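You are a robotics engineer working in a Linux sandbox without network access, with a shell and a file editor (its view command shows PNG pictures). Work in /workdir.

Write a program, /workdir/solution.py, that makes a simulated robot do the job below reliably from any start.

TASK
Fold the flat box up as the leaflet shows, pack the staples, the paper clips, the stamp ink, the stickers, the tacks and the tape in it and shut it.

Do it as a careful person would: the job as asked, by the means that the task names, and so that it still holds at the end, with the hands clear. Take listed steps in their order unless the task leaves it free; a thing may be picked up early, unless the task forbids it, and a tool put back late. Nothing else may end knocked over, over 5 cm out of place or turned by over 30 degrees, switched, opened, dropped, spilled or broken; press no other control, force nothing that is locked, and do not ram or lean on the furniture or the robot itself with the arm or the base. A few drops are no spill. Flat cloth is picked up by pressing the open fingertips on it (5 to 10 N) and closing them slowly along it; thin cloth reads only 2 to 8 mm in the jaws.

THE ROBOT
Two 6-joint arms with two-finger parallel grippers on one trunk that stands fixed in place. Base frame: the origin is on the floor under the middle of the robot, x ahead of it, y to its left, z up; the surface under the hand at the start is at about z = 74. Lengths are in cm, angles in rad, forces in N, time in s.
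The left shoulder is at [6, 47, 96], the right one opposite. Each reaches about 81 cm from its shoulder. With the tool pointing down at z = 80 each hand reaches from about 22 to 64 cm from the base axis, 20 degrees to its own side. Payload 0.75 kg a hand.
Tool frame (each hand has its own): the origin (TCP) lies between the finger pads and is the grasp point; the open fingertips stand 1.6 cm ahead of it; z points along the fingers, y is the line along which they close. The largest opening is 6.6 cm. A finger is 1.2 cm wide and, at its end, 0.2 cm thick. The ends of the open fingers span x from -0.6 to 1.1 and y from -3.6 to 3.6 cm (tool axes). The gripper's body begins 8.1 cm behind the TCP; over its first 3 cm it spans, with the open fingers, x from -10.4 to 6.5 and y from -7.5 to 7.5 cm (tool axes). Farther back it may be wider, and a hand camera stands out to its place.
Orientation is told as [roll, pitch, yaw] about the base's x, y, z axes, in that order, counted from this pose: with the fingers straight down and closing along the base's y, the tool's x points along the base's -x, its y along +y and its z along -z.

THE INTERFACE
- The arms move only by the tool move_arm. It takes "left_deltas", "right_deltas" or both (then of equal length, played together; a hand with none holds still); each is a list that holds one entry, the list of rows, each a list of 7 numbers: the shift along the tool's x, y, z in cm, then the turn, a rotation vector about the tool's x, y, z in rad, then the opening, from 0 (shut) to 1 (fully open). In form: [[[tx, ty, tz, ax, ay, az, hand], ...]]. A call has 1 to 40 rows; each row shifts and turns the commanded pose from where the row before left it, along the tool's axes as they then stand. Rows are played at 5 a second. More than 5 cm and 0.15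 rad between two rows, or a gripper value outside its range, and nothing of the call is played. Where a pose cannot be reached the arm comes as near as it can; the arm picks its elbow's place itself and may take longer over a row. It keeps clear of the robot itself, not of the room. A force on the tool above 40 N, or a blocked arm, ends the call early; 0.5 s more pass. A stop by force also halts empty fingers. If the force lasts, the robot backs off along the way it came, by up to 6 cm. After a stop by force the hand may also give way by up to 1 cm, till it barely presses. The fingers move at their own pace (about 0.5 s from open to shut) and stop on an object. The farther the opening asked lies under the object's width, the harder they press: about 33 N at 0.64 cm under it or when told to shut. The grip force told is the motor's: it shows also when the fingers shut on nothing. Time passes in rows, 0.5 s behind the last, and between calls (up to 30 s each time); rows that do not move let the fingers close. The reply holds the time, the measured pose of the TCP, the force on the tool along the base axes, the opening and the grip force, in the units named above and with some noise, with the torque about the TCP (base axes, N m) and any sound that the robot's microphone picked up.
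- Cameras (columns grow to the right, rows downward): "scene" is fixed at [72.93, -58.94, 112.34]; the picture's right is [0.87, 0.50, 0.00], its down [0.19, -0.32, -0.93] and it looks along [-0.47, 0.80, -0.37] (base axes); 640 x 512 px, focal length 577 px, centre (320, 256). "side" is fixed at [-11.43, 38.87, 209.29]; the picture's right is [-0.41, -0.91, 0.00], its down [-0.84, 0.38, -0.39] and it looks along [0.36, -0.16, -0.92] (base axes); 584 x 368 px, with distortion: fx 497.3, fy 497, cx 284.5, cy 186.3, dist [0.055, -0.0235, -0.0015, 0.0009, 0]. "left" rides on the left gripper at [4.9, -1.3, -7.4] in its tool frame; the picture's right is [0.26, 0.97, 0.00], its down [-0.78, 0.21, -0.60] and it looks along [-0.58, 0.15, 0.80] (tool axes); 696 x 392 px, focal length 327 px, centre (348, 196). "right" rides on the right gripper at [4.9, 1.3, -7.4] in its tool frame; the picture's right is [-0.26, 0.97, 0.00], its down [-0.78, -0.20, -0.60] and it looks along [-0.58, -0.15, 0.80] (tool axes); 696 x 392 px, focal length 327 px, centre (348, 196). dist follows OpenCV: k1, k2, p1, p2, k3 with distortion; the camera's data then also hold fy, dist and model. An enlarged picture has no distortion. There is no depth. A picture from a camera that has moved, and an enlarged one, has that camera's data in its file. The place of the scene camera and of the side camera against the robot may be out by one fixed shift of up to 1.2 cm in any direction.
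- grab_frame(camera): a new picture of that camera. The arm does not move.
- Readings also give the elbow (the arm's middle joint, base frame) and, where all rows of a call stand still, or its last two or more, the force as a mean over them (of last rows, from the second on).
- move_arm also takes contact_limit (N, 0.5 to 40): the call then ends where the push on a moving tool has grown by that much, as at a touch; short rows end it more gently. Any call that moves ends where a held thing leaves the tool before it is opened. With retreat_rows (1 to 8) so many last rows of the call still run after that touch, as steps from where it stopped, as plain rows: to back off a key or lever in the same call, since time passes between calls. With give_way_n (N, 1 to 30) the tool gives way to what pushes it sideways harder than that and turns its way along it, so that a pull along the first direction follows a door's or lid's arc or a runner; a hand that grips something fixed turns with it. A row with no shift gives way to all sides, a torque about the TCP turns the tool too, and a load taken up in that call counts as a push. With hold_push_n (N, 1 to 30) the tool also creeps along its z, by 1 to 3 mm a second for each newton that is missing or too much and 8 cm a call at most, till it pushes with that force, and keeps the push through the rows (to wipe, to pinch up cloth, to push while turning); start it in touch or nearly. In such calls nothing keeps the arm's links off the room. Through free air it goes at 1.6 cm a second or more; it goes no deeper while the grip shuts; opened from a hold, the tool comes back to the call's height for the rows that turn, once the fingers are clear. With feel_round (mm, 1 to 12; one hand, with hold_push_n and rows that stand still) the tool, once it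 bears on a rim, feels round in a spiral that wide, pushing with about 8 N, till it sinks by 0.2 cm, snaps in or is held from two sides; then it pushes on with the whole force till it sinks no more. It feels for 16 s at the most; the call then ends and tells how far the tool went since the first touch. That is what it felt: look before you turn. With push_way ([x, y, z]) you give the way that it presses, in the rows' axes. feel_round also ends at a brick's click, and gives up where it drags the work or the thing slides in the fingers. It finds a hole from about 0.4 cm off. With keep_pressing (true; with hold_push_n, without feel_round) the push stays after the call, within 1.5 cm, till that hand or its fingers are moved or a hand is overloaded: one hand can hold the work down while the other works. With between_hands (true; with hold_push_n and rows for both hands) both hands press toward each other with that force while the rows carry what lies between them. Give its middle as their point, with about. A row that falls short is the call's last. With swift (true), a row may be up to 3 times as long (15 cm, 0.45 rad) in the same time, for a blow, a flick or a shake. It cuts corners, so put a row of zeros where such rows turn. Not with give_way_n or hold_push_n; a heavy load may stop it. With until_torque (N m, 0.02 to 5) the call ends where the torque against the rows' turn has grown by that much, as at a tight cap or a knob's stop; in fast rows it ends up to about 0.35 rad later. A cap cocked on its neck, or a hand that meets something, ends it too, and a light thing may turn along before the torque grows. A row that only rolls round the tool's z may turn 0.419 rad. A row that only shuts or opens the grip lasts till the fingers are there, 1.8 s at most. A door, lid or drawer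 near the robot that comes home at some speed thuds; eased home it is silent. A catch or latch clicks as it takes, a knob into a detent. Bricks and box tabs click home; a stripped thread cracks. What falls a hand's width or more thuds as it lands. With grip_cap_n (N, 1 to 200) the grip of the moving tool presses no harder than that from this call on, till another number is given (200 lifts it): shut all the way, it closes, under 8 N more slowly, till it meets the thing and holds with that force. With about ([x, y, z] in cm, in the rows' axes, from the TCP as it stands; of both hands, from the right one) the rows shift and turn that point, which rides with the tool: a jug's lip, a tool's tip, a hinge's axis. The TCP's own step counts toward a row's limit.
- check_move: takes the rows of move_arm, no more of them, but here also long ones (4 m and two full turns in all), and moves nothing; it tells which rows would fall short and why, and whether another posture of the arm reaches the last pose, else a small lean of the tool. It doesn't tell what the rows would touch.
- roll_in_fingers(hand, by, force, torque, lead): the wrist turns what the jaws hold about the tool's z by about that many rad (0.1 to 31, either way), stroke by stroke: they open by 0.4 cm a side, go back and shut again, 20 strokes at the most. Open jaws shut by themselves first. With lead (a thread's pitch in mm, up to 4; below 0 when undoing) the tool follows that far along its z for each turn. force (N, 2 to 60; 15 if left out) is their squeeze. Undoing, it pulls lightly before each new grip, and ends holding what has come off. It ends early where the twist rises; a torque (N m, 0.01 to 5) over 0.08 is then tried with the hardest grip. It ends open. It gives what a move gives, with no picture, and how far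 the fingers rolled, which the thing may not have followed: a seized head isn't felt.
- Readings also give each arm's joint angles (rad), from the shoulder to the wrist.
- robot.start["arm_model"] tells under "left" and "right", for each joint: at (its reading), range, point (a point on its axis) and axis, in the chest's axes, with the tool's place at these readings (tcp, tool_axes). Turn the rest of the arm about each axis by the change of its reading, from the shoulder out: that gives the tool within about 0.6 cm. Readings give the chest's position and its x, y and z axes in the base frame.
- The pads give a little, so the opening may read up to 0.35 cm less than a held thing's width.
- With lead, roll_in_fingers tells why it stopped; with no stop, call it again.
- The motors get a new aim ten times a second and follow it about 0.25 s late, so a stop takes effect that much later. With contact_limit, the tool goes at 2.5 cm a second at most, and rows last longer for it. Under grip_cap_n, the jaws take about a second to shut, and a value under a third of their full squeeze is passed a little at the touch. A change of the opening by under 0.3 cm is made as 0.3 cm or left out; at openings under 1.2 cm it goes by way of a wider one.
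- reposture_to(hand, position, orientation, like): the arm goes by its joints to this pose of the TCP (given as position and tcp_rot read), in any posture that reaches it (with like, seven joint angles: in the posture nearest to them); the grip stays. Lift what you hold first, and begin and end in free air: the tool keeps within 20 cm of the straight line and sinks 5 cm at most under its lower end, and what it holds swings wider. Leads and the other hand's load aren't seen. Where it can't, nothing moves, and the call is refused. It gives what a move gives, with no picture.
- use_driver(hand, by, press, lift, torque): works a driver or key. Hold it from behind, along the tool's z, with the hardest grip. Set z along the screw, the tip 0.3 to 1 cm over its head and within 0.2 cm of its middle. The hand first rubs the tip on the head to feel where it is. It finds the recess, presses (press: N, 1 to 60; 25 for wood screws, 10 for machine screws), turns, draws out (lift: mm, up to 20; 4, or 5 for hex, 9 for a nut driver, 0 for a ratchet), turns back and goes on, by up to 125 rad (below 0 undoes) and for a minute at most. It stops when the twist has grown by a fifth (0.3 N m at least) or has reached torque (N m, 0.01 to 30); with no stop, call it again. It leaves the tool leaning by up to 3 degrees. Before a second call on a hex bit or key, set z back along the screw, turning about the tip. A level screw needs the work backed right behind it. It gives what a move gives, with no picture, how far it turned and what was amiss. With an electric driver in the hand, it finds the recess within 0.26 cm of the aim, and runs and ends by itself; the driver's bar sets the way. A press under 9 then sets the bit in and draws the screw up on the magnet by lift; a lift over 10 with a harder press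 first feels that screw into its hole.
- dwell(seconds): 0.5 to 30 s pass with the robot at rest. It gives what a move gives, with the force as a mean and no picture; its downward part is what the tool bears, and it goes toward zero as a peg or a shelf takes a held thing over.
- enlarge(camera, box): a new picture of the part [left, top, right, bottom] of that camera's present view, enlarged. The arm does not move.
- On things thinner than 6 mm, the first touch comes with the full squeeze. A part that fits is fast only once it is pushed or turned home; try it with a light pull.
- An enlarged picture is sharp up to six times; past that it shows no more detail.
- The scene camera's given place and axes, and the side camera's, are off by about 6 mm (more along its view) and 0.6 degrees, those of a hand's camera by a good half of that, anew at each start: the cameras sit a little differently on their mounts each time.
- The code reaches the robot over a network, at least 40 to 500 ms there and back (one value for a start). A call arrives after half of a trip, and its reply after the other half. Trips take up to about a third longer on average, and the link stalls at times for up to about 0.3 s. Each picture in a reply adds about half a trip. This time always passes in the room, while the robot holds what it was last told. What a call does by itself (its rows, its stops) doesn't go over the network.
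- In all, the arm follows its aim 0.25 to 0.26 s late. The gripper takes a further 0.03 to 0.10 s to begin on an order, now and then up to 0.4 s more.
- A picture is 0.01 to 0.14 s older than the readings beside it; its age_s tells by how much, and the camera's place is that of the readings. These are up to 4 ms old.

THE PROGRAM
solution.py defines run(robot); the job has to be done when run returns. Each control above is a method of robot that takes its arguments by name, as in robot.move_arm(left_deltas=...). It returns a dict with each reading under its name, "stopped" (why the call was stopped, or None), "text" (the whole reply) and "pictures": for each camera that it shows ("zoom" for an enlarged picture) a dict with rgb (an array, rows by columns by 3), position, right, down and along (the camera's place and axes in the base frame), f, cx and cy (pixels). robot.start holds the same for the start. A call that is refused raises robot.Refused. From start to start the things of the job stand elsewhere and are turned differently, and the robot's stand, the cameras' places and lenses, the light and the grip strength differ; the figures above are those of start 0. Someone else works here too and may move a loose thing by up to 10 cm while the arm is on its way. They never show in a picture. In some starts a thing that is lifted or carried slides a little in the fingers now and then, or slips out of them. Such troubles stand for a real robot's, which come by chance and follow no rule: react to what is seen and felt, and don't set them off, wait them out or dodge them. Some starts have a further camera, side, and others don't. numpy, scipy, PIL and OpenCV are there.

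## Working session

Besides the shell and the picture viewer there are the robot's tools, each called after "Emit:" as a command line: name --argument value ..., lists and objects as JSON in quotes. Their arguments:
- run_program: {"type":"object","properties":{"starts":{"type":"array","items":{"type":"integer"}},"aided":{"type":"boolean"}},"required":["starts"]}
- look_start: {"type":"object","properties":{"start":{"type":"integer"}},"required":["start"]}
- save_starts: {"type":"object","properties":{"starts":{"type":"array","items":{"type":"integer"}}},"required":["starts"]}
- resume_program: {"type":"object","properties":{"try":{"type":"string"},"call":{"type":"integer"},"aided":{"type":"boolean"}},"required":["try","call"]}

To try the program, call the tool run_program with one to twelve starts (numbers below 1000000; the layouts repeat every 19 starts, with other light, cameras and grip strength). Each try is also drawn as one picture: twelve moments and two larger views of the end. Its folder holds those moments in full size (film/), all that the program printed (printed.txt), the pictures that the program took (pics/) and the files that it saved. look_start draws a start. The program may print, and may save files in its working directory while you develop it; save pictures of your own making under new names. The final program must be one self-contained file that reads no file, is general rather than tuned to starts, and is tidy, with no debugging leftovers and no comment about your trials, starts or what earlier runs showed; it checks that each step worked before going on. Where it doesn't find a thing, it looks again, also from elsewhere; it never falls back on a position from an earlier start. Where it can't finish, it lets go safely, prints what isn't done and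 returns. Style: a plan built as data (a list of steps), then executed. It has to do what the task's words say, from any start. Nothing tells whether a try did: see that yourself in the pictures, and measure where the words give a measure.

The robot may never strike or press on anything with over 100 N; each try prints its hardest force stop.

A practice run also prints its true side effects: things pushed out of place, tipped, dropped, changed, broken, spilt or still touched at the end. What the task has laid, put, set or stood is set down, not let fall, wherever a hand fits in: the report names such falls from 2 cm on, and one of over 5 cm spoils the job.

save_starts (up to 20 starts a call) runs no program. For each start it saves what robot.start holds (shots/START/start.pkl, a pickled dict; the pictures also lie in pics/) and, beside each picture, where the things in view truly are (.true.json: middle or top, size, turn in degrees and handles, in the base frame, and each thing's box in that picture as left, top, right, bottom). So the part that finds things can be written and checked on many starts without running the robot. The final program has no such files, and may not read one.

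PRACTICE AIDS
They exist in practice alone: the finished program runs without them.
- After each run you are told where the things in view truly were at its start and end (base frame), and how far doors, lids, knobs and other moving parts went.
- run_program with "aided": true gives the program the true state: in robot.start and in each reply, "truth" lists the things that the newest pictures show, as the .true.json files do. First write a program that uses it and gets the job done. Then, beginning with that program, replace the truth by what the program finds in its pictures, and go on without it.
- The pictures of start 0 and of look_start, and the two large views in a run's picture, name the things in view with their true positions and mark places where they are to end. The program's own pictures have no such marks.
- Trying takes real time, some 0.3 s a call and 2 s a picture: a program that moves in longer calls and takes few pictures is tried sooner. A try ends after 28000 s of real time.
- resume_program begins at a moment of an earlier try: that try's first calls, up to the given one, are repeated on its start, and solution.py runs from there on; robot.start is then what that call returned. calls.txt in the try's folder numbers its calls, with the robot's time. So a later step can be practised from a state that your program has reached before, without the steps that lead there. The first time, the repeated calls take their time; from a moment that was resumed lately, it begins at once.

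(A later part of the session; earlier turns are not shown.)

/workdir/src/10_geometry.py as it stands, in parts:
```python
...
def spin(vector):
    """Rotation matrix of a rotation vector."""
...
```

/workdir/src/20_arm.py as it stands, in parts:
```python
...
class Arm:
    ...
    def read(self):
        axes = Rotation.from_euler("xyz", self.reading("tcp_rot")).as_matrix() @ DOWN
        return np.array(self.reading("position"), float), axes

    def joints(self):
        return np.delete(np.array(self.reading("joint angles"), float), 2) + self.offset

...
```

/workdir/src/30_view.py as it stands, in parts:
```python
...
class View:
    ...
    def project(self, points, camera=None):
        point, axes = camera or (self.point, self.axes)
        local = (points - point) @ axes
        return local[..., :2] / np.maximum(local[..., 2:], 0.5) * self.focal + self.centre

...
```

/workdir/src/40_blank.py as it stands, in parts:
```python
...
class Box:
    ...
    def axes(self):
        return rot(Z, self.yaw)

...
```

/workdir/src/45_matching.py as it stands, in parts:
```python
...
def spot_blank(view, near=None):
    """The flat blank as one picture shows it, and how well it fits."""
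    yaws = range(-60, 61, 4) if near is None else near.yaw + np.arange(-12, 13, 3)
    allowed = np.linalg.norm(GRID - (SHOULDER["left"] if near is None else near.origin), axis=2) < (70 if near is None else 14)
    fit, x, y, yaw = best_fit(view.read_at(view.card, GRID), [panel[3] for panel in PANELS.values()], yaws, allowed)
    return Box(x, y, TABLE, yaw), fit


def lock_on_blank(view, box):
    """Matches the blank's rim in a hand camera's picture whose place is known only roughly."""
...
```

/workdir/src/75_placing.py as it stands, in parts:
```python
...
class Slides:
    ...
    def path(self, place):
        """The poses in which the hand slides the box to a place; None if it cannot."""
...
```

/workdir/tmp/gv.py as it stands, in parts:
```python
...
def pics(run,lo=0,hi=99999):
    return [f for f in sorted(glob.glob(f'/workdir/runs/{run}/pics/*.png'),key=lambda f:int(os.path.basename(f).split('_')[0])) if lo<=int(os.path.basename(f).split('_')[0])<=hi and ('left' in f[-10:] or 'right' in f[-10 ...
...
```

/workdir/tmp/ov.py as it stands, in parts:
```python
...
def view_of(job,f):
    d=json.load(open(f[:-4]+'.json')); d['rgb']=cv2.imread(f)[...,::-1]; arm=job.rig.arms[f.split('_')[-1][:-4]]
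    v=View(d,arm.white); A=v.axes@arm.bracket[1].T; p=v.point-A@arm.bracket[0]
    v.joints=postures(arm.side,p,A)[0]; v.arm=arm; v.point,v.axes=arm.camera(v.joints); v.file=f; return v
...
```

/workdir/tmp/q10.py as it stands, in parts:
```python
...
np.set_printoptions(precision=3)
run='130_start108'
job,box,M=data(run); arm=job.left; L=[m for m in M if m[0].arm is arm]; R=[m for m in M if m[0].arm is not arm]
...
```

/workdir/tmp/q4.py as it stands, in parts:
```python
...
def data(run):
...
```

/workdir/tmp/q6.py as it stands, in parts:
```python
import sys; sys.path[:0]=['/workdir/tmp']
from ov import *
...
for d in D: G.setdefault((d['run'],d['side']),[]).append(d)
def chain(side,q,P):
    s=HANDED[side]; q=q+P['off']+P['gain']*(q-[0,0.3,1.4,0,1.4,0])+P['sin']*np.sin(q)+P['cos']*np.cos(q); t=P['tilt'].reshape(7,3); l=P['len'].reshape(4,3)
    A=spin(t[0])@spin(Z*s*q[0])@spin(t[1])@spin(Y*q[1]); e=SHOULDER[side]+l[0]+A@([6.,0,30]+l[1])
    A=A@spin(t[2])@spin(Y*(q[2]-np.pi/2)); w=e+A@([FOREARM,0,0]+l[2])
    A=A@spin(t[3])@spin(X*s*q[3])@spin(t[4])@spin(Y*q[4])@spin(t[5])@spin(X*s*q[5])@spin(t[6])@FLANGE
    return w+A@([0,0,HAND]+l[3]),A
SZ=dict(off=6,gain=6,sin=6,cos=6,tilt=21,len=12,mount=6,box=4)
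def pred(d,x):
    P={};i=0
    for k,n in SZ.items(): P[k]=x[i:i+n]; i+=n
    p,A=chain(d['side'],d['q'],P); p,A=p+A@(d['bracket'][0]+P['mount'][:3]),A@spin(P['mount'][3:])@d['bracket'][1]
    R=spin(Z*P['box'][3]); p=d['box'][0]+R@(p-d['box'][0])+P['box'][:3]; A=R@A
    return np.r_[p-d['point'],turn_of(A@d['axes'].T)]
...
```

```bash
cd /workdir && cat > tmp/q11.py <<'E'
import sys; sys.path[:0]=['/workdir/tmp']
from q4 import *
np.set_printoptions(precision=3)
src=open('/workdir/tmp/q6.py').read(); exec(src[src.index('def chain'):src.index('N=sum')])
run='130_start108'
job,box,M=data(run); arm=job.left; L=[m for m in M if m[0].arm is arm]
for f in pics(run)[18:24]:
    v=view_of(job,f); b,fit=spot_blank(v,box); rim=lock_on_blank(v,b); L.append((v,rim))
D=[]
for v,(r,p,n) in L:
    pts=box.origin+r@box.axes.T
    f=lambda x:((v.project(pts,(v.point+x[:3],spin(x[3:])@v.axes))-p)*n).sum(1)
    s=least_squares(f,np.zeros(6)); print(v.file[-13:],v.joints.round(2),s.x,np.abs(s.fun).mean().round(2),len(r))
    D.append(dict(side='left',q=v.joints,bracket=arm.bracket,point=v.point+s.x[:3],axes=spin(s.x[3:])@v.axes,R=np.linalg.cholesky(s.jac.T@s.jac).T,n=len(r),box=(box.origin,box.yaw)))
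N=sum(SZ.values()); IDX={};i=0
for k,n in SZ.items(): IDX[k]=np.arange(i,i+n); i+=n
sp0=np.zeros(N); sp0[IDX['off']]=[.02,.015,.015,.05,.05,.05]; sp0[IDX['mount']]=[.3,.3,.3,.005,.005,.005]; sp0[IDX['box']]=[.3,.3,.3,.003]
def fit(sp):
    on=sp>0
    def full(y): x=np.zeros(N); x[on]=y*sp[on]; return x
    r=least_squares(lambda y:np.r_[np.concatenate([d['R']@pred(d,full(y))*0.3 for d in D]),y],np.zeros(on.sum()))
    x=full(r.x); return r.cost,x,np.array([np.linalg.norm(d['R']@pred(d,x))/d['n']**.5 for d in D]).round(1)
c,x,m=fit(sp0); print('base',c,m)
for k in ('gain','tilt','len',('sin','cos')):
    sp=sp0.copy(); ii=np.concatenate([IDX[j] for j in np.atleast_1d(k)]); sp[ii]=0.5 if k=='len' else 0.015
    c,x,m=fit(sp); print(k,round(c,1),m,x[:6],'\n    ',x[ii])
E
OMP_NUM_THREADS=1 python3 tmp/q11.py
```

```text
/012_left.png [ 0.61  0.65  1.14 -0.41  1.8  -0.02] [ 1.114  1.128  0.229 -0.026  0.062  0.059] 0.11 86
/014_left.png [-0.24  0.5   1.02  0.29  1.9   0.9 ] [-0.135  0.96   0.557 -0.07   0.03   0.012] 0.17 101
/017_left.png [ 0.39 -0.64  2.54 -0.32  0.73  1.51] [ 0.72   0.924 -0.18  -0.046  0.073  0.076] 0.14 105
/019_left.png [ 0.77  1.05  0.43 -0.57  1.73  2.7 ] [ 0.271  1.66  -0.765 -0.032  0.08   0.046] 0.19 153
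/022_left.png [-0.02  0.93  0.36  0.18  1.95 -2.03] [-0.429  0.403 -0.507 -0.067  0.034 -0.002] 0.14 103
/024_left.png [-0.9  -0.1   2.19  0.51  1.   -2.71] [ 1.746  0.336  1.091 -0.061 -0.063  0.05 ] 0.16 199
/114_left.png [ 0.04  0.86  0.92  0.23  1.63 -0.51] [ 0.78   0.825  0.035 -0.067  0.041  0.04 ] 0.14 77
/116_left.png [ 0.01  0.9   0.89  0.34  1.44 -0.05] [ 0.83   0.782  0.455 -0.059  0.048  0.039] 0.13 51
/118_left.png [-0.04  0.77  0.81  0.22  1.84 -0.51] [ 0.691  1.137 -0.133 -0.074  0.036  0.025] 0.14 99
/120_left.png [-0.04  0.71  0.95  0.33  1.57 -0.05] [ 0.577  1.233  0.115 -0.073  0.037  0.028] 0.16 67
/123_left.png [-0.04  0.78  0.79  0.22  1.85 -0.51] [ 0.676  1.093 -0.071 -0.073  0.036  0.025] 0.16 100
/125_left.png [-0.04  0.71  0.95  0.33  1.57 -0.05] [ 0.277  1.337 -0.04  -0.076  0.025  0.025] 0.17 65
base 480.48979955400773 [3.8 0.5 2.9 3.1 5.4 3.4 2.3 1.3 1.4 1.4 1.4 1.3]
gain 206.8 [2.  1.8 2.  1.7 3.4 2.1 1.3 1.2 1.  1.1 1.  1.1] [-0.031 -0.007 -0.011  0.077  0.061  0.003] 
     [ 0.022 -0.007 -0.012  0.039 -0.008  0.004]
tilt 480.5 [3.8 0.5 2.9 3.1 5.4 3.4 2.3 1.3 1.4 1.4 1.4 1.3] [-0.016  0.003 -0.017  0.08   0.056  0.018] 
     [-0.  0.  0.  0. -0. -0.  0.  0. -0.  0.  0. -0.  0. -0. -0. -0.  0.  0. -0.  0.  0.]
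len 273.5 [1.9 1.6 2.  2.3 3.2 2.6 2.6 2.4 1.6 0.8 1.6 0.8] [-0.012  0.008  0.005  0.075  0.036  0.02 ] 
     [ 0.923  1.102 -0.991  0.157 -0.216  0.254 -0.603 -0.216  2.061 -0.096  0.537  0.325]
('sin', 'cos') 126.1 [1.2 1.8 1.  1.7 1.8 1.3 1.  0.8 1.2 1.2 1.3 1. ] [-0.026  0.014 -0.002  0.077  0.089  0.002] 
     [ 0.02  -0.012 -0.017  0.029 -0.036  0.012 -0.005 -0.018  0.019 -0.001  0.007  0.004]
```

```bash
cd /workdir && for s in 99 111; do echo "== $s"; sed -n '/stand/,$p' runs/130_start$s/log.txt | cut -c1-420; done; echo == 98; grep -n -B3 -A4 TROUBLE runs/130_start98/log.txt | cut -c1-400
```

```text
== 99
#1014 stand back wall/0 35.4,38.4,-6 BW=0(0) LID=0(-0) LBE=79(88) 
  slide [35.38 38.37 -6.14] -> [39.63 14.37  0.86] margin -inf -> 3.6
..
#1027 stand back wall/0 39.7,14.7,1 BW=0(0) LID=0(-0) 
   lifted 20.4,16.1 F=-0,-2 o=3.5  RW=97 IW=98 FLAP=66 ...
#1059 stand back wall/1 39.6,14.6,1 err=0.1,0.3,-0.1 BW=36(41) LID=20(14)  @1059 
#1059 shut lid/0 39.6,14.6,1 err=0.1,0.3,-0.1 BW=36(41) LID=20(14) 
   over 5.6,6.1 F=4,4 o=6.6 db=-0.0,-0.6,0 BW=90 LID=65 
   ready -9.4,11.9 F=3,-2 o=0.0   INJECT stop 
  !! TROUBLE injected
[0.75 0.90][0.72 0.66][0.73 0.67][0.83 0.69][0.87 0.58][0.88 0.52]
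  !! TROUBLE the box is not seen clearly
[0.79 1.45]..[0.90 1.01][0.90 0.95][0.90 0.90]
  !! TROUBLE the box is not seen clearly
[0.85 1.53]..[0.95 0.68][0.96 0.63][0.96 0.58]
  !! TROUBLE the box is not seen clearly
{drift left [0.19 0.18 0.88]} [0.86 0.26].
#1126 shut lid/4 39.6,13.5,1 BW=47(48) LID=39(37) LBE=79(90) 
  slide [39.59 13.51  0.8 ] -> [ 33.59  16.51 -11.2 ] margin 1.3 -> 3.1
.
#1137 shut lid/4 33.8,16.4,-11 err=0.3,-0.0,-0.3 BW=43(47) LID=40(36) LBE=79(90) 
   over 5.6,6.3 F=7,4 o=6.6 db=-0.3,-0.6,0  
   ready -9.5,11.6 F=-1,-0 o=0.0 db=-0.4,-0.0,0  
   home 5.7,3.5 F=0,9 o=6.6 db=-0.3,-0.6,0 LID=95 FLAP=85 
   off 28.8,5.3 F=-0,2 o=6.6 db=-0.3,-0.6,0 LW=97 ..
#1185 shut lid/5 33.5,15.0,-12 err=0.3,0.2,-0.2 BW=87(88) LID=92(94) 
ALL DONE
t 1903.2
== 111
#955 stand back wall/0 34.1,37.4,-11 BW=0(0) LID=0(-0) 
  slide [ 34.08  37.42 -10.88] -> [36.83 19.42  9.12] margin -inf -> 2.5
..
#968 stand back wall/0 36.9,19.5,9 err=0.3,-0.1,0.1 BW=0(0) LID=0(-0) 
   lifted 20.5,16.3 F=1,-1 o=3.5  LS=91 RW=91 FLAP=52 ...
#1000 stand back wall/1 37.2,19.1,10 err=0.3,-0.0,0.3 BW=38(41) LID=19(14)  @1000 ..
#1004 shut lid/0 37.1,19.1,10 err=0.3,0.0,0.3 BW=38(41) LID=18(14) 
   over 5.4,6.5 F=9,6 o=6.6 db=0.4,-0.7,0 BW=90 LID=62 
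   ready -9.2,11.8 F=-1,0 o=0.0  LID=65 <<#1034 stopped in row 3 (left hand): the force on the tool passed its limit at 42 N >> 
  !! TROUBLE the left hand was stopped on its way
{drift right [-0.03  0.38 -0.23]} [0.79 1.23][0.86 1.00].[0.85 0.53][0.91 1.99][0.92 2.00]
  !! TROUBLE the box is not seen clearly
[0.75 1.34][0.82 1.26][0.85 1.10][0.87 0.91][0.83 0.92][0.89 0.80]
  !! TROUBLE the box is not seen clearly
[0.88 1.51]..[0.96 1.06][0.97 1.00][0.97 0.88]
  !! TROUBLE the box is not seen clearly
{drift left [-0.32  0.16  0.25]} .
#1081 shut lid/4 38.4,17.9,12 BW=48(51) LID=50(47) 
  slide [38.4  17.9  11.93] -> [ 33.15  22.9  -17.07] margin 1.2 -> 2.8
[0.88 0.23].
#1094 shut lid/4 33.5,22.8,-16 BW=46 LID=49(46) 
  slide [ 33.52  22.76 -16.21] -> [ 33.52  22.76 -18.21] margin 2.1 -> 2.7
.
#1105 shut lid/4 33.8,22.1,-18 BW=46(48) LID=48(46) 
  slide [ 33.76  22.11 -18.27] -> [ 34.01  23.11 -19.27] margin 2.3 -> 2.9
.
#1116 shut lid/4 34.2,22.3,-19 BW=46(47) LID=46(45) 
   over 6.2,6.5 F=7,3 o=6.6   
   ready -9.3,12.1 F=2,-2 o=0.0 db=-0.4,-0.0,0  
   home 5.7,3.5 F=-3,9 o=6.6 db=-0.6,-0.6,0 LID=95 FLAP=85 
   off 29.3,5.5 F=-0,2 o=6.6 db=-0.7,-0.5,0 LW=96 ..
#1163 shut lid/5 33.0,20.8,-20 BW=85(88) LID=94(95) 
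ALL DONE
t 2218.3
== 98
29-.
30-#199 left side/0 38.7,51.1,-39 err=0.3,0.1,-0.3 LS=0(0) | dz 0.1 o=6.5 F=20 a=0 h=0.2 | shut o=5.7 F=16 a=0 h=0.2 25 25 19 | tilt 53 o=4.9 F=21 a=51 h=-0.2 5 | back o=6.6 F=5 a=25 h=-0.4
31-...[0.98 0.49][0.99 0.48][0.99 0.46]
32:  !! TROUBLE the box is not seen clearly
33-..
34-#231 left side/2 38.4,51.0,-40 LS=25(25) | dz 0.2 o=6.5 F=6 a=25 h=0.3 | shut o=4.7 F=8 a=26 h=0.4 19 24 25 | tilt 79 o=4.2 F=26 a=80 h=0.4 7 | back o=6.5 F=7 a=43 h=0.3
35-..
36-#250 left side/3 38.9,50.6,-40 LS=41(43) | dz 0.1 o=6.5 F=7 a=43 h=0.2 24 24 27 26 | over 154 o=1.3 F=26 a=145 h=0.3 | held o=1.2 F=22 a=146 h=0.2 8 | back o=5.2 F=8 a=86 h=-0.1
```

```bash
cd /workdir && sed -n 330,600p src/80_steps.py
```

```text
        right.move(roll[0])
        right.settle()
        right.insist(roll[1:], step=1.5)
        before = right.pose()[0]
        left.rise(TABLE + 10)
        say('over',right,box) #dev
        box.origin += (right.pose()[0] - before) * [1, 1, 0]
        wipe = wipe_path(box)
        left.begin(wipe, wipe[0][2], TABLE + 10)
        left.move(wipe[0])
        left.settle()
        left.move(*wipe[1:3], step=0.7)
        say('beside',left,box) #dev
        left.insist(wipe[3:4], step=0.4)
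        right.move(backed(roll[-1], 8))
        left.insist([*wipe[4:], wipe[-1]], step=0.4)
        left.grip(0)
        box.origin += box.axes[:, 1] * ((left.pose()[0] - box.at(0, -8.35, 0)) @ box.axes[:, 1])
        say('pinched',left,box) #dev
        right.park(box.above)
        work_shut(left, box)
        for u, lean in SEATS:
            if job.rig.clicks < 2 and 0.5 < left.reading("opening") < 1.6:
                left.grip(1.5)
                seat_tabs(left, box, u, lean)
        left.grip(4)
        box.bend.update(zip(self.PANELS, (90, 85, 95) if job.rig.clicks else (50, 45, 55)))


class ClickTabs(Step):
    name = "click the inner wall's tabs home"

    def needs(self, box):
        return [("left", [[astride_front(box, u, -8.35, 0.8, 3, lean) for u, lean in SEATS[:3]]])]

    def look(self, job):
        if self.tried and not self.done(job):
            inspect(job.left, job.box, ["front wall"], ["front wall"])

    def done(self, job):
        return job.rig.clicks >= 2

    def attempt(self, job):
        box, arm, (u, lean) = job.box, job.left, SEATS[self.tried]
        arm.begin([astride_front(box, u, -8.35, 0.8, 0)], 3.5, box.above)
        seat_tabs(arm, box, u, lean)
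        arm.grip(3.5)


class Pack(Step):
    """Sets one of the goods in the box; what the left hand cannot reach, the right one first brings nearer."""

    tries = 10
    hidden = None  # The thing as it stood when the hand, about to take it, could not make it out; if it is still there, it is taken.

    def __init__(self, good):
        self.name, self.good = f"pack the {good}", good

    def needs(self, box):
        slot = box.at(*GOODS[self.good][2], CARD)
        return [("left", [from_above([grasp(slot, box.yaw + turn, 0, 5)], box.above) for turn in (0, 180)])]

    def spot(self, job, view):
        """Notes the goods that a picture shows; tells whether it is now sure where this step's own is."""
        seen = {name: spot_good(job.room, job.box, view, name) for name in GOODS}
        for name, good in seen.items():
            known = job.goods.get(name)
            if good and (good.sure or not known or name == self.good and np.linalg.norm(good.place - known.place) > 2.5):
                job.goods[name] = good
        log('[',seen[self.good] and f'{seen[self.good].fit:.2f}'+'S'*seen[self.good].sure,']',end=' ')
        if not seen[self.good]:
            job.goods.pop(self.good, None)
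        return self.good in job.goods and job.goods[self.good].sure

    @staticmethod
    def look_at(job, place, earlier):
        """A picture of a place, as steeply from above as can be, and not from where an earlier one was taken."""
        arm = job.left if np.linalg.norm((place - SHOULDER["left"])[:2]) < 56 else job.right
        job.other(arm).park(job.above)

        def cost(q):
            eye = arm.camera(q - arm.offset)[0]
            return 0.15 * np.abs(q - arm.goal).max() - 4 * unit(eye - place)[2] + sum(np.linalg.norm(eye - view.point) < 7 for view in earlier)

        return look_from(arm, min(stations(arm, [place], (22, 28, 34), job.above), key=cost, default=arm.goal), job.above)

    def look(self, job):
        if not self.touched:
            inspect(job.left, job.box, ["base"])
            if self.good in job.goods and job.goods[self.good].sure and not self.done(job):
                return
        tray, box, views = job.room.tray[0], job.box.origin, []
        around = [job.goods[self.good].place] if self.good in job.goods else []
        around += [tray, tray - 8 * X, tray + 8 * X, (box + tray) / 2, box, tray - 14 * Y, box + 16 * X, box - 14 * X, box + 20 * Y]
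        while len(views) < 14 and (around or self.good in job.goods):
            views.append(self.look_at(job, job.goods[self.good].place if self.good in job.goods else around.pop(0), views))
            if self.spot(job, views[-1]):
                return
        raise Trouble(f"the {self.good} cannot be found")

    def done(self, job):
        return job.goods[self.good].inside(job.box)

    def attempt(self, job):
        for _ in range(3):
            good, others = job.goods[self.good], [good for good in job.goods.values() if good.name != self.good]
            direct = packing(job.rig, job.box, good, others)
            arm = job.left if direct else job.right
            taking, putting, width = direct or handing(job.rig, job.box, good, others)
            above = (*backed((taking[0] + 2 * taking[1][:, 0], taking[1]), 5.5), SPAN)
            job.other(arm).park(job.above)
            arm.begin([above, taking], SPAN, job.above)
            arm.move(above)
            arm.settle()
            if not self.spot(job, arm.picture()):
                if not self.hidden or good.differs(self.hidden):
                    self.hidden = good
                    return
                job.goods[self.good] = good
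            seen = job.goods[self.good]
            if not seen.differs(good):
                turn = rot(Z, seen.turned_from(good))
                taking = seen.place + turn @ (taking[0] - good.place), turn @ taking[1], taking[2]
                take(arm, taking, width)
                seen.move_with(taking, putting)
                put(arm, putting, width, job.above if direct else TABLE + 8)
                return


class StandLid(Step):
    """The right hand holds the box while the left one lifts the lid by a wing and then carries it over from behind."""

    name, tries = "stand the back wall up with the lid", 3
    SCOOP = ((8, 0, 40), (18, 2, 40), (30, 4, 35), (46, 8, 25), (62, 12, 15), (78, 16, 10), (88, 22, 10), (90, 34, 10))

    @staticmethod
    def holds(box):
        return [[backed(pose, 7), pose] for pose in (on_side(box, -1, -3, 45, sense) for sense in (1, -1))]

    @staticmethod
    def lifts(box):
        return [[on_wing(box, 1, lift, sense) for lift in range(0, 71, 10)] for sense in (1, -1)]

    def scoops(self, box):
        paths = [[behind_lid(box, *state, sense) for state in self.SCOOP] for sense in (1, -1)]
        return [[(path[0][0] + box.axes @ [0, 3.5, 0.3], *path[0][1:]), *path] for path in paths]

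    @staticmethod
    def flat(box):
        return box.bend["back wall"] + box.bend["lid"] < 18

    def needs(self, box):
        ways = [self.scoops(box), self.lifts(box)] if self.flat(box) else [self.scoops(box)]
        return [("right", self.holds(box)), *[("left", [path[::2] for path in paths]) for paths in ways]]

    def look(self, job):
        inspect(job.left, job.box, ["lid", "left side"], ["back wall", "lid"] * self.touched)

    def done(self, job):
        return job.box.bend["back wall"] > 35

    def attempt(self, job):
        box, left, right = job.box, job.left, job.right
        hold, lift = right.easiest(self.holds(box)), left.easiest(self.lifts(box)) if self.flat(box) else None
        box.loosen({"back wall": 70, "lid": max(60, box.bend["lid"] + 20)})
        left.park(box.above)
        right.begin(hold, 3.5, TABLE + 14)
        right.move(*[(*pose[:2], 3.5) for pose in hold])
        if lift:
            left.begin([backed(lift[0], 5), *lift], 3.5, TABLE + 12)
            left.move((*backed(lift[0], 5)[:2], 3.5))
            pinch(left, lift[0], 3.5)
        pinch(right, hold[1], 3.5)
        if lift:
            left.move(*lift)
            left.hold(4)
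            left.move(*lift[-2:2:-1])
            left.grip(3.5)
            left.move(backed(lift[3][:2], 6))
            say('lifted',left,box) #dev
        scoop = left.easiest(self.scoops(box))
        left.begin(scoop, 0, TABLE + 19)
        left.move(*scoop)
        left.hold(4)
        left.move(*scoop[-2:3:-1])
        left.shift(box.axes @ [0, 4, 4])
        box.bend.update({"back wall": 53, "lid": 14})
        right.grip(3.5)
        right.move(hold[0][:2])
        right.park(TABLE + 14)


class ShutLid(Step):
    """The left hand brings the lid down while the right one tucks its flap in behind the front wall."""

    name, tries = "shut the lid", 6
    OVER = ((40, 12), (45, 20), (55, 35), (70, 42), (85, 50), (90, 58), (90, 64))
    DOWN = ((70, (-7.0, 8.0)), (74, (-7.0, 6.9)), (78, (-7.4, 6.5)))  # The lid's angle, and where the flap is then held.

    def overs(self, box):
        paths = [[astride_lid(box, *state, sense) for state in self.OVER] for sense in (1, -1)]
        return [[(path[0][0] + box.axes @ [0, 9, 0], *path[0][1:]), *path, (path[-1][0] - 1.5 * box.axes[:, 1], *path[-1][1:])] for path in paths]

    @staticmethod
    def tucks(box):
        return [[from_front(box, place, sense) for place in ((-11, 5), (-9.1, 3.5), (-12.5, 10), (-6.9, 6.4))] for sense in (1, -1)]

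    def fallen(self, box):
        return self.touched and box.bend["back wall"] < 33

    def needs(self, box):
        return StandLid().needs(box) if self.fallen(box) else [("left", [path[::2] for path in self.overs(box)]), ("right", self.tucks(box))]

    def look(self, job):
        inspect(job.left, job.box, ["front wall", "back wall"], ["back wall", "lid", "lid flap"] * self.touched, 0.13 + 0.15 * self.touched)

    def done(self, job):
        return job.box.bend["back wall"] > 78 and job.box.bend["back wall"] + job.box.bend["lid"] > 174

    def attempt(self, job):
        box, left, right = job.box, job.left, job.right
        if self.fallen(box):
            StandLid().attempt(job)
            return
        tucks, overs = self.tucks(box), self.overs(box)
        tuck, over = right.easiest(tucks), left.easiest(overs)
        front, back = 1 if tuck is tucks[0] else -1, 1 if over is overs[0] else -1
        job.rig.box=box #dev
        left.park(box.above)
        right.begin(tuck, 0, TABLE + 10)
        right.move(tuck[0])
        right.settle()
        right.move(tuck[1])
        left.begin(over, SPAN, box.above)
        left.move(over[0])
        left.settle()
        box.loosen({"back wall": 95, "lid": 100, "lid flap": 105})
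        box.bend.update({"back wall": 50, "lid": 48})
        left.move(*over[1:])
        say('over',left,box) #dev
        right.move(from_front(box, (-13, 5.5), front))
        box.origin += box.axes[:, 1] * ((left.pose()[0] - over[-2][0]) @ box.axes[:, 1])
        left.insist([astride_lid(box, 90, 66, back)] * 2)
        right.move(*[from_front(box, place, front) for place in ((-13, 10.5), on_flap(66, 35))])
        right.settle()
        say('ready',right,box) #dev
        right.move(*[from_front(box, on_flap(66, bend), front) for bend in (60, 75, 90)], step=0.5)
        right.insist([from_front(box, on_flap(66, bend), front) for bend in (100, 108)], step=0.5)
        for lid, place in self.DOWN:
            left.insist([astride_lid(box, 90, lid, back)], step=0.3)
            right.insist([from_front(box, place, front)], step=0.5)
        left.insist([astride_lid(box, 90, 82, back)] * 2, step=0.3)
        right.move(from_front(box, (-12, 9), front))
        left.insist([astride_lid(box, 90, lid, back) for lid in (88, 93, 95, 95)], step=0.3)
        left.hold(3)
        say('home',left,box) #dev
        left.move(astride_lid(box, 90, 70, back), *over[-3::-1])
        right.park(TABLE + 12)
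        left.hold(3)
        say('off',left,box) #dev
```

```bash
cd /workdir && for s in 96 110 114 111; do echo "== $s"; grep -n -B5 -A5 TROUBLE runs/130_start$s/log.txt | cut -c1-330 | head -48; done
```

```text
== 96
71-   rock -10 -8.3,1.2 F=3,1 o=2.4 db=-0.2,-0.8,0  
72-   regrip -8.4,1.2 F=1,0 o=2.4 db=-0.3,-0.9,0  
73-   rock 10 -8.5,1.6 F=-3,2 o=2.7 db=-0.2,-1.0,0 IW=71 WT=90 
74-   regrip -8.5,1.6 F=-0,1 o=2.8 db=-0.2,-1.0,0 IW=66 WT=93 {drift left [-0.2   0.16 -0.34]} .
75-#448 roll inner wall/1 39.6,22.6,0 FW=52(52) WT=44(57) IW=54(40) <<#464 stopped in row 1 (right hand): the force on the tool passed its limit at 43 N >> 
76:  !! TROUBLE the right hand was stopped on its way
77-{drift right [ 0.24 -0.11  0.2 ]} {drift left [-0.09  0.18  0.05]} .
78-#475 roll inner wall/2 39.9,23.0,-1 FW=52(52) WT=30(57) IW=66(40) <<#490 stopped in row 1 (right hand): the force on the tool passed its limit at 44 N >> 
79:  !! TROUBLE the right hand was stopped on its way
80-{drift right [-0.11  0.41  0.07]} {drift left [-0.01  0.05  0.13]} .
81-#501 roll inner wall/3 40.2,23.5,-1 FW=53(53) WT=25(57) IW=73(40) 
82-  slide [40.21 23.51 -1.16] -> [39.96 20.51 -1.16] margin 1.7 -> 2.8
83-..
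84-#514 roll inner wall/3 40.1,20.2,-1 FW=54(52) WT=33(57) IW=63(40) 
== 110
74-   rock 10 -8.3,2.1 F=-3,3 o=2.5 db=0.1,-0.8,1 IW=71 WT=90 
75-   regrip -8.3,2.1 F=-2,0 o=2.6 db=0.1,-0.7,0 IW=66 WT=93 .
76-#445 roll inner wall/1 39.2,21.3,-0 FW=53(52) WT=42(56) IW=53(39) <<#460 stopped in row 4 (right hand): the held thing left the tool>> {left read-aim [-0.63  0.5  -2.97] F [-0.4, 0.1, -0.9]} {right read-aim [ 0.37 -0.75 -1.03] F [-0.3, -0.2, 1.9]} 
77-   over -6.2,3.7 F=-4,4 o=3.5 db=-0.8,1.2,0 WT=74 FW=82 IW=47 {drift left [-0.13  0.16 -0.33]} 
78-   beside -7.7,5.4 F=-3,1 o=3.4 db=0.4,0.2,0  <<#470 stopped in row 8 (left hand): the force on the tool passed its limit at 42 N >> 
79:  !! TROUBLE the left hand was stopped on its way
80-{drift right [-0.14  0.16  0.  ]} {drift left [ 0.01 -0.02  0.58]} .
81-#481 roll inner wall/2 38.1,21.9,-1 FW=52(52) WT=49(56) IW=46(40) 
82-  slide [38.11 21.89 -0.66] -> [38.86 20.89 -0.66] margin 1.2 -> 1.9
83-..
84-#494 roll inner wall/2 39.1,20.7,-0 FW=53(52) WT=52(56) IW=44(40) <<#511 stopped in row 3 (right hand): the held thing left the tool>> {left read-aim [-0.7   0.78 -1.85] F [-0.7, 0.1, 0.6]} {right read-aim [ 0.37 -0.78 -0.99] F [0.5, -0.2, 0.5]} 
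== 114
87-#543 lid flap/0 36.0,20.1,4 err=0.0,-0.3,-0.4 FLAP=0 | dz -0.0 o=5.7 F=26 a=0 h=0.3 | shut o=5.5 F=27 a=0 h=0.1 15 31 18 | tilt None o=3.2 F=7 a=25 h=-1.0 10 | back o=6.5 F=10 a=22 h=-1.0
88-...
89-#564 lid flap/1 36.2,19.3,3 err=-0.1,-0.1,-1.2 FLAP=24(22) | dz 0.1 o=6.5 F=13 a=22 h=-0.1 | shut o=6.2 F=14 a=22 h=0.1 8 12 12 | tilt 91 o=3.6 F=13 a=77 h=-0.9 12 | back o=6.5 F=12 a=41 h=-0.9
90-...
91-#585 lid flap/2 36.3,17.9,4 FLAP=41(41) <<#592 stopped in row 1 (left hand): the force on the tool passed its limit at 42 N >> 
92:  !! TROUBLE the left hand was stopped on its way
93-{drift left [-0.1  -0.2  -0.42]} ...
94-#603 lid flap/3 36.4,17.6,5 FLAP=41(41) | dz 0.0 o=6.6 F=25 a=41 h=0.0 26 25 | over 116 o=3.4 F=25 a=120 h=0.1 | held o=3.4 F=26 a=120 h=0.1 12 | back o=5.8 F=12 a=70 h=0.1
95-..
96-#620 lid flap/4 36.4,17.0,4 FLAP=66  @620 {drift right [ 0.15 -0.32 -0.11]} [ None ] [ 0.95 ] [ 0.77 ] [ 0.68 ] [ 0.91S ] 
97-#632 pack staples/0 36.4,17.0,4 good=[36.7 -4.6 74.4] 68  e=[-0.  -0.1] -0 [ 0.92S ] [ 0.86S ] 
--
101-#707 pack paper clips/2 36.5,16.9,4 good=[31.1 14.1 74.3] 4  e=[-0. -0.] -1  @707 .
102-#709 pack stamp ink/0 36.3,16.9,4 good=[43.6 -8.  74.4] 68  e=[-0.1 -0.2] 0 [ 0.96S ] [ 0.96S ] 
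103-#736 pack stamp ink/1 36.3,16.9,4 good=[27.7 -0.9 74. ] 0  e=[-0.2  0.1] -1 [ 0.97S ] [ 0.97S ] 
104-#758 pack stamp ink/2 36.3,16.9,4 good=[36.  20.4 74.3] 4  e=[0.2 0. ] -1  @758 .
105-#760 pack stickers/0 36.4,16.9,4 good=[ 39.9 -16.   74.4] 152  e=[-0.2 -0.2] 89 [ 0.95S ] [ None ] [ None ] [ None ] [ None ] [ None ] [ None ] [ None ] [ None ] [ None ] [ None ] [ None ] 
106:  !! TROUBLE the stickers cannot be found
107-[ None ] [ None ] [ None ] [ None ] [ None ] [ None ] [ None ] [ None ] [ None ] 
108:  !! TROUBLE the stickers cannot be found
109-[ None ] [ None ] [ None ] [ None ] [ None ] [ None ] [ None ] [ None ] [ None ] 
110:  !! TROUBLE the stickers cannot be found
111-[ None ] [ None ] [ None ] [ None ] [ None ] [ None ] [ None ] [ None ] [ None ] 
112:  !! TROUBLE the stickers cannot be found
113-[ None ] [ None ] [ None ] [ None ] [ None ] [ None ] [ None ] [ None ] [ None ] 
114:  !! TROUBLE the stickers cannot be found
115-[ None ] [ None ] [ 0.51 ] [ 0.93S ] 
116-#909 pack stickers/6 36.4,16.9,4 good=[27.6 -1.1 74. ] 0  e=[-0.3 -0. ] -90 [ 0.96S ] [ 0.97S ] 
117-#932 pack stickers/7 36.4,16.9,4 good=[42.  20.  74.3] 4  e=[-0.  -0.1] 90  @932 .
118-#934 pack tacks/0 36.4,16.9,4 good=[ 50.5 -11.3  74.4] 69  e=[-0.3 -0.2] -1 [ 0.95S ] [ 0.95S ] 
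119-#962 pack tacks/1 36.4,16.9,4 good=[27.8 -1.6 74. ] 137  e=[-0.1  0. ] -0 [ 0.95S ] [ 0.95S ] 
== 111
106-#668 pack staples/0 31.4,37.6,-11 good=[ 42.  -15.9  74.4] 60  e=[-0.  -0.4] -2 [ 0.97S ] [ 0.74 ] 
107-#691 pack staples/1 31.4,37.6,-11 good=[29. 11. 74.] 90  e=[-0.  -0.4] 1 [ 0.97S ] [ 0.96S ] 
108-#715 pack staples/2 31.4,37.6,-11 good=[36.  34.  74.3] 169  e=[0.2 0.2] -0  @715 ..[ 0.95S ] 
109-#722 pack paper clips/0 31.4,37.7,-11 good=[46.5 -8.6 74.4] 56  e=[-0.1 -0.5] 1 [ 0.97S ] [ 0.98S ] 
110-#748 pack paper clips/1 31.4,37.7,-11 good=[29.  11.5 74. ] 90  e=[0.1 0.2] 0 [ 0.97S ] <<#763 stopped in row 9 (left hand): the held thing left the tool>> 
111:  !! TROUBLE the left hand was stopped on its way
112-{drift left [-0.14  0.16 -0.21]} [ None ] [ None ] {drift right [-0.4  -0.   -0.27]} [ None ] [ None ] [ None ] [ 0.86 ] [ 0.90S ] 
113-#784 pack paper clips/2 31.4,37.7,-11 good=[30.1 21.5 74. ] 49  e=[0.3 0.2] -0 
114-  slide [ 31.38  37.65 -10.73] -> [ 33.88  37.65 -10.73] margin 1.7 -> 4.2
115-[ 0.97S ] 
116-#795 pack paper clips/2 34.0,37.4,-10 good=[29.8 21.6 74. ] 49  e=[0.1 0.3] -0 [ 0.97S ] [ 0.97S ] 
--
133-   lifted 20.5,16.3 F=1,-1 o=3.5  LS=91 RW=91 FLAP=52 ...
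134-#1000 stand back wall/1 37.2,19.1,10 err=0.3,-0.0,0.3 BW=38(41) LID=19(14)  @1000 ..
135-#1004 shut lid/0 37.1,19.1,10 err=0.3,0.0,0.3 BW=38(41) LID=18(14) 
136-   over 5.4,6.5 F=9,6 o=6.6 db=0.4,-0.7,0 BW=90 LID=62 
137-   ready -9.2,11.8 F=-1,0 o=0.0  LID=65 <<#1034 stopped in row 3 (left hand): the force on the tool passed its limit at 42 N >> 
138:  !! TROUBLE the left hand was stopped on its way
139-{drift right [-0.03  0.38 -0.23]} [0.79 1.23][0.86 1.00].[0.85 0.53][0.91 1.99][0.92 2.00]
140:  !! TROUBLE the box is not seen clearly
141-[0.75 1.34][0.82 1.26][0.85 1.10][0.87 0.91][0.83 0.92][0.89 0.80]
142:  !! TROUBLE the box is not seen clearly
143-[0.88 1.51]..[0.96 1.06][0.97 1.00][0.97 0.88]
144:  !! TROUBLE the box is not seen clearly
145-{drift left [-0.32  0.16  0.25]} .
146-#1081 shut lid/4 38.4,17.9,12 BW=48(51) LID=50(47) 
147-  slide [38.4  17.9  11.93] -> [ 33.15  22.9  -17.07] margin 1.2 -> 2.8
148-[0.88 0.23].
149-#1094 shut lid/4 33.5,22.8,-16 BW=46 LID=49(46) 
```

```bash
cd /workdir && for s in 96 110; do echo "== $s"; head -1 runs/130_start$s/log.txt; sed -n '/roll inner wall\/0/,/lid wing\/0/p' runs/130_start$s/log.txt | cut -c1-260; done; grep -c "rock" runs/130_*/log.txt; head -qn1 runs/130_*/log.txt; cat runs/130_start96/solution.py | tail -32
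```

```text
== 96
inject {'roll': True, 'lid': False}
#386 roll inner wall/0 33.6,27.0,-1 FW=37(36) WT=39(54) IW=27(11) 
  slide [33.56 26.98 -1.15] -> [40.06 20.98 -1.15] margin -3.6 -> 2.8
.
#397 roll inner wall/0 40.1,21.0,-1 FW=38(36) WT=39(54) IW=27(11) 
   over -6.6,3.8 F=-4,5 o=3.5 db=-0.3,0.6,0 WT=90 FW=89 IW=22 
   beside -7.1,4.6 F=-3,-1 o=3.3   INJECT weak <<#418 stopped in row 4 (right hand): the held thing left the tool>> {left read-aim [-0.23  0.27  0.02] F [0.3, 1.5, 3.9]} {right read-aim [ 0.2  -0.57 -1.08] F [0.6, 0.4, 0.6]} <<#423 stopped in row 1 (left hand)
   pinched -8.3,0.6 F=2,1 o=2.7 db=-0.3,-1.0,0 IW=63 WT=97 <<#427 right hand out of reach, : row 10 (row 10: the arm can't take that pose from this posture; short by 2.1 cm and 0.087 rad)>> {drift right [17.59 34.76  3.07]} 
   rock 0 -8.3,1.0 F=-1,-2 o=2.6 db=-0.2,-0.9,1  
   regrip -8.3,1.4 F=-1,-1 o=2.5 db=0.0,-0.9,1  
   rock -10 -8.3,1.2 F=3,1 o=2.4 db=-0.2,-0.8,0  
   regrip -8.4,1.2 F=1,0 o=2.4 db=-0.3,-0.9,0  
   rock 10 -8.5,1.6 F=-3,2 o=2.7 db=-0.2,-1.0,0 IW=71 WT=90 
   regrip -8.5,1.6 F=-0,1 o=2.8 db=-0.2,-1.0,0 IW=66 WT=93 {drift left [-0.2   0.16 -0.34]} .
#448 roll inner wall/1 39.6,22.6,0 FW=52(52) WT=44(57) IW=54(40) <<#464 stopped in row 1 (right hand): the force on the tool passed its limit at 43 N >> 
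  !! TROUBLE the right hand was stopped on its way
{drift right [ 0.24 -0.11  0.2 ]} {drift left [-0.09  0.18  0.05]} .
#475 roll inner wall/2 39.9,23.0,-1 FW=52(52) WT=30(57) IW=66(40) <<#490 stopped in row 1 (right hand): the force on the tool passed its limit at 44 N >> 
  !! TROUBLE the right hand was stopped on its way
{drift right [-0.11  0.41  0.07]} {drift left [-0.01  0.05  0.13]} .
#501 roll inner wall/3 40.2,23.5,-1 FW=53(53) WT=25(57) IW=73(40) 
  slide [40.21 23.51 -1.16] -> [39.96 20.51 -1.16] margin 1.7 -> 2.8
..
#514 roll inner wall/3 40.1,20.2,-1 FW=54(52) WT=33(57) IW=63(40) 
   over -6.7,3.8 F=-2,3 o=3.5 db=-0.1,0.7,0 WT=74 FW=84 IW=46 
   beside -7.4,4.8 F=-3,0 o=3.3 db=0.2,0.4,0  <<#537 stopped in row 1 (right hand): the held thing left the tool>> {left read-aim [-0.43 -0.15 -0.06] F [0.9, -1.1, 0.4]} {right read-aim [ 0.12 -0.6  -0.93] F [-1.3, -0.6, 0.6]} 
   pinched -8.3,0.5 F=-1,2 o=0.9  FW=90 IW=110 WT=70 {drift right [ 0.1  -0.35 -0.13]} 
   low -8.4,0.9 F=-1,0 o=0.8   <<#553 heard: click, click>> 
   lean -8.5,1.9 F=-2,8 o=1.0 db=-0.3,-0.2,3 IW=101 WT=79 {drift left [ 0.05 -0.14  0.2 ]} .
#559 roll inner wall/4 39.6,21.4,-0 FW=90(90) WT=88(79) IW=95(100)  @559 
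#559 click inner wall's/0 39.6,21.4,-0  @559 .
#561 left lid wing/0 39.7,21.5,-0 LW=0(0) | dz -0.0 o=5.8 F=21 a=0 h=0.1 | shut o=4.9 F=18 a=0 h=0.1 24 22 11 | tilt None o=3.4 F=11 a=23 h=0.1 8 | back o=6.5 F=8 a=23 h=-0.0
== 110
inject {'roll': True, 'lid': False}
#378 roll inner wall/0 36.0,24.6,-6 FW=35(33) WT=41(55) IW=31(16) 
  slide [36.03 24.63 -6.16] -> [39.03 21.63 -0.16] margin -3.0 -> 2.0
..
#391 roll inner wall/0 39.2,21.7,-0 err=0.0,0.3,-0.2 FW=34(33) WT=42(55) IW=32(16) <<#406 stopped in row 1 (right hand): the held thing left the tool>> {left read-aim [ 1.02 -0.44  1.06] F [-1.8, 0.0, 5.0]} {right read-aim [ 0.68 -1.15 -1.54] F [0.4, 0.9, 1.6]
   over -7.0,3.6 F=1,2 o=3.5  WT=91 FW=88 IW=31 {drift left [-0.01  0.32 -0.33]} 
   beside -7.2,5.0 F=-3,-0 o=3.3   INJECT weak 
   pinched -8.4,0.7 F=-2,3 o=2.7 db=-0.2,-0.9,0 IW=63 WT=97 {drift right [-0.15  0.05 -0.24]} 
   rock 0 -8.3,1.7 F=-0,-2 o=2.6 db=0.2,-0.9,3  
   regrip -8.3,2.1 F=0,-1 o=2.4 db=0.3,-0.9,2  
   rock -10 -8.3,1.5 F=3,-1 o=2.3 db=0.0,-0.7,0  
   regrip -8.3,1.4 F=-0,4 o=2.3 db=0.1,-0.8,0  
   rock 10 -8.3,2.1 F=-3,3 o=2.5 db=0.1,-0.8,1 IW=71 WT=90 
   regrip -8.3,2.1 F=-2,0 o=2.6 db=0.1,-0.7,0 IW=66 WT=93 .
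#445 roll inner wall/1 39.2,21.3,-0 FW=53(52) WT=42(56) IW=53(39) <<#460 stopped in row 4 (right hand): the held thing left the tool>> {left read-aim [-0.63  0.5  -2.97] F [-0.4, 0.1, -0.9]} {right read-aim [ 0.37 -0.75 -1.03] F [-0.3, -0.2, 1.9]} 
   over -6.2,3.7 F=-4,4 o=3.5 db=-0.8,1.2,0 WT=74 FW=82 IW=47 {drift left [-0.13  0.16 -0.33]} 
   beside -7.7,5.4 F=-3,1 o=3.4 db=0.4,0.2,0  <<#470 stopped in row 8 (left hand): the force on the tool passed its limit at 42 N >> 
  !! TROUBLE the left hand was stopped on its way
{drift right [-0.14  0.16  0.  ]} {drift left [ 0.01 -0.02  0.58]} .
#481 roll inner wall/2 38.1,21.9,-1 FW=52(52) WT=49(56) IW=46(40) 
  slide [38.11 21.89 -0.66] -> [38.86 20.89 -0.66] margin 1.2 -> 1.9
..
#494 roll inner wall/2 39.1,20.7,-0 FW=53(52) WT=52(56) IW=44(40) <<#511 stopped in row 3 (right hand): the held thing left the tool>> {left read-aim [-0.7   0.78 -1.85] F [-0.7, 0.1, 0.6]} {right read-aim [ 0.37 -0.78 -0.99] F [0.5, -0.2, 0.5]} 
   over -6.5,3.6 F=-3,3 o=3.5 db=-0.5,0.8,0  {drift left [-0.33  0.08 -0.3 ]} 
   beside -7.4,4.8 F=-4,-2 o=3.3 db=0.3,0.4,0  
   pinched -8.4,0.6 F=0,-0 o=1.3 db=-0.2,-0.4,0 FW=90 IW=104 WT=70 {drift right [0.   0.08 0.04]} 
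   low -8.4,0.7 F=2,0 o=0.8  WT=77 <<#534 heard: click, click>> 
   lean -8.4,1.5 F=-2,6 o=1.1 db=-0.1,-0.1,3 IW=100 WT=80 ..
#542 roll inner wall/3 38.0,22.4,-0 FW=88(90) WT=80(80) IW=95(99)  @542 
#542 click inner wall's/0 38.0,22.4,-0  @542 .
#544 left lid wing/0 38.1,22.5,-1 LW=0(0) 
runs/130_start106/log.txt:0
runs/130_start108/log.txt:0
runs/130_start110/log.txt:3
runs/130_start111/log.txt:3
runs/130_start112/log.txt:3
runs/130_start114/log.txt:0
runs/130_start122/log.txt:0
runs/130_start140/log.txt:0
runs/130_start96/log.txt:3
runs/130_start97/log.txt:3
runs/130_start98/log.txt:0
runs/130_start99/log.txt:0
inject {'roll': False, 'lid': True}
inject {'roll': False, 'lid': False}
inject {'roll': True, 'lid': False}
inject {'roll': True, 'lid': False}
inject {'roll': True, 'lid': False}
inject {'roll': False, 'lid': False}
inject {'roll': False, 'lid': True}
inject {'roll': False, 'lid': False}
inject {'roll': True, 'lid': False}
inject {'roll': True, 'lid': False}
inject {'roll': False, 'lid': False}
inject {'roll': False, 'lid': True}
        job,old,first,K,T=load_job(*resume); KEEP.update(K); TRUTH.update(T); job.rig.robot,job.rig.last=Dev(robot,resume[1]),robot.start
        if isinstance(job.room.table,np.ndarray): job.room.table=types.SimpleNamespace(equations=job.room.table)
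        plan=make_plan(); job.__dict__.setdefault('matches',[])
        if not isinstance(job.box.creased,dict): job.box.creased={n:92 if n in ("front wall","back wall") else 125 for n in job.box.creased}
        for o in old:
            if type(o) is Step: o.name='raise the front wall'
        first=[i for i,p in enumerate(plan) if p.name==old[first].name][[i for i,p in enumerate(old) if p.name==old[first].name].index(first)]
        if at: first=[p.name for p in plan].index(at)
    else: job,plan,first=Job(Dev(robot)),make_plan(),0; truth(robot.start)
    try:
        for index,step in list(enumerate(plan))[first:]:
            snapshot(job,plan,index); log(f' @{job.rig.robot.n}',end=' ')
            if until and until(step): return job
            trouble=carry_out(job,plan[index:])
            if trouble: log('\nFAILED',step.name,trouble); break
        else: log('\nALL DONE')
        job.let_go()
    except SystemExit: pass
    except Exception: log(traceback.format_exc())
    log('t',job.rig.last['t']); return job
_say=say; _grip=Arm.grip; INJ={}
def say(tag,arm,box=None):
    _say(tag,arm,box)
    if tag=='beside' and INJ.pop('roll',0): INJ['weak']=1; log('INJECT weak',end=' ')
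    if tag=='ready' and INJ.pop('lid',0): log('INJECT stop',end=' '); raise Trouble('injected')
def vgrip(self,opening,**k):
    if opening==0 and INJ.pop('weak',0): k['grip_cap_n']=10
    _grip(self,opening,**k)
def run(robot):
    h=int(abs(robot.start['right_contact_force'][0]*1000+robot.start['left_contact_force'][1]*370+robot.start['right_position'][0]*100+robot.start['left_position'][1]*100))%3
    INJ.update(roll=h==0,lid=h==1); log('inject',INJ); Arm.grip=vgrip
    dev_run(robot)
```

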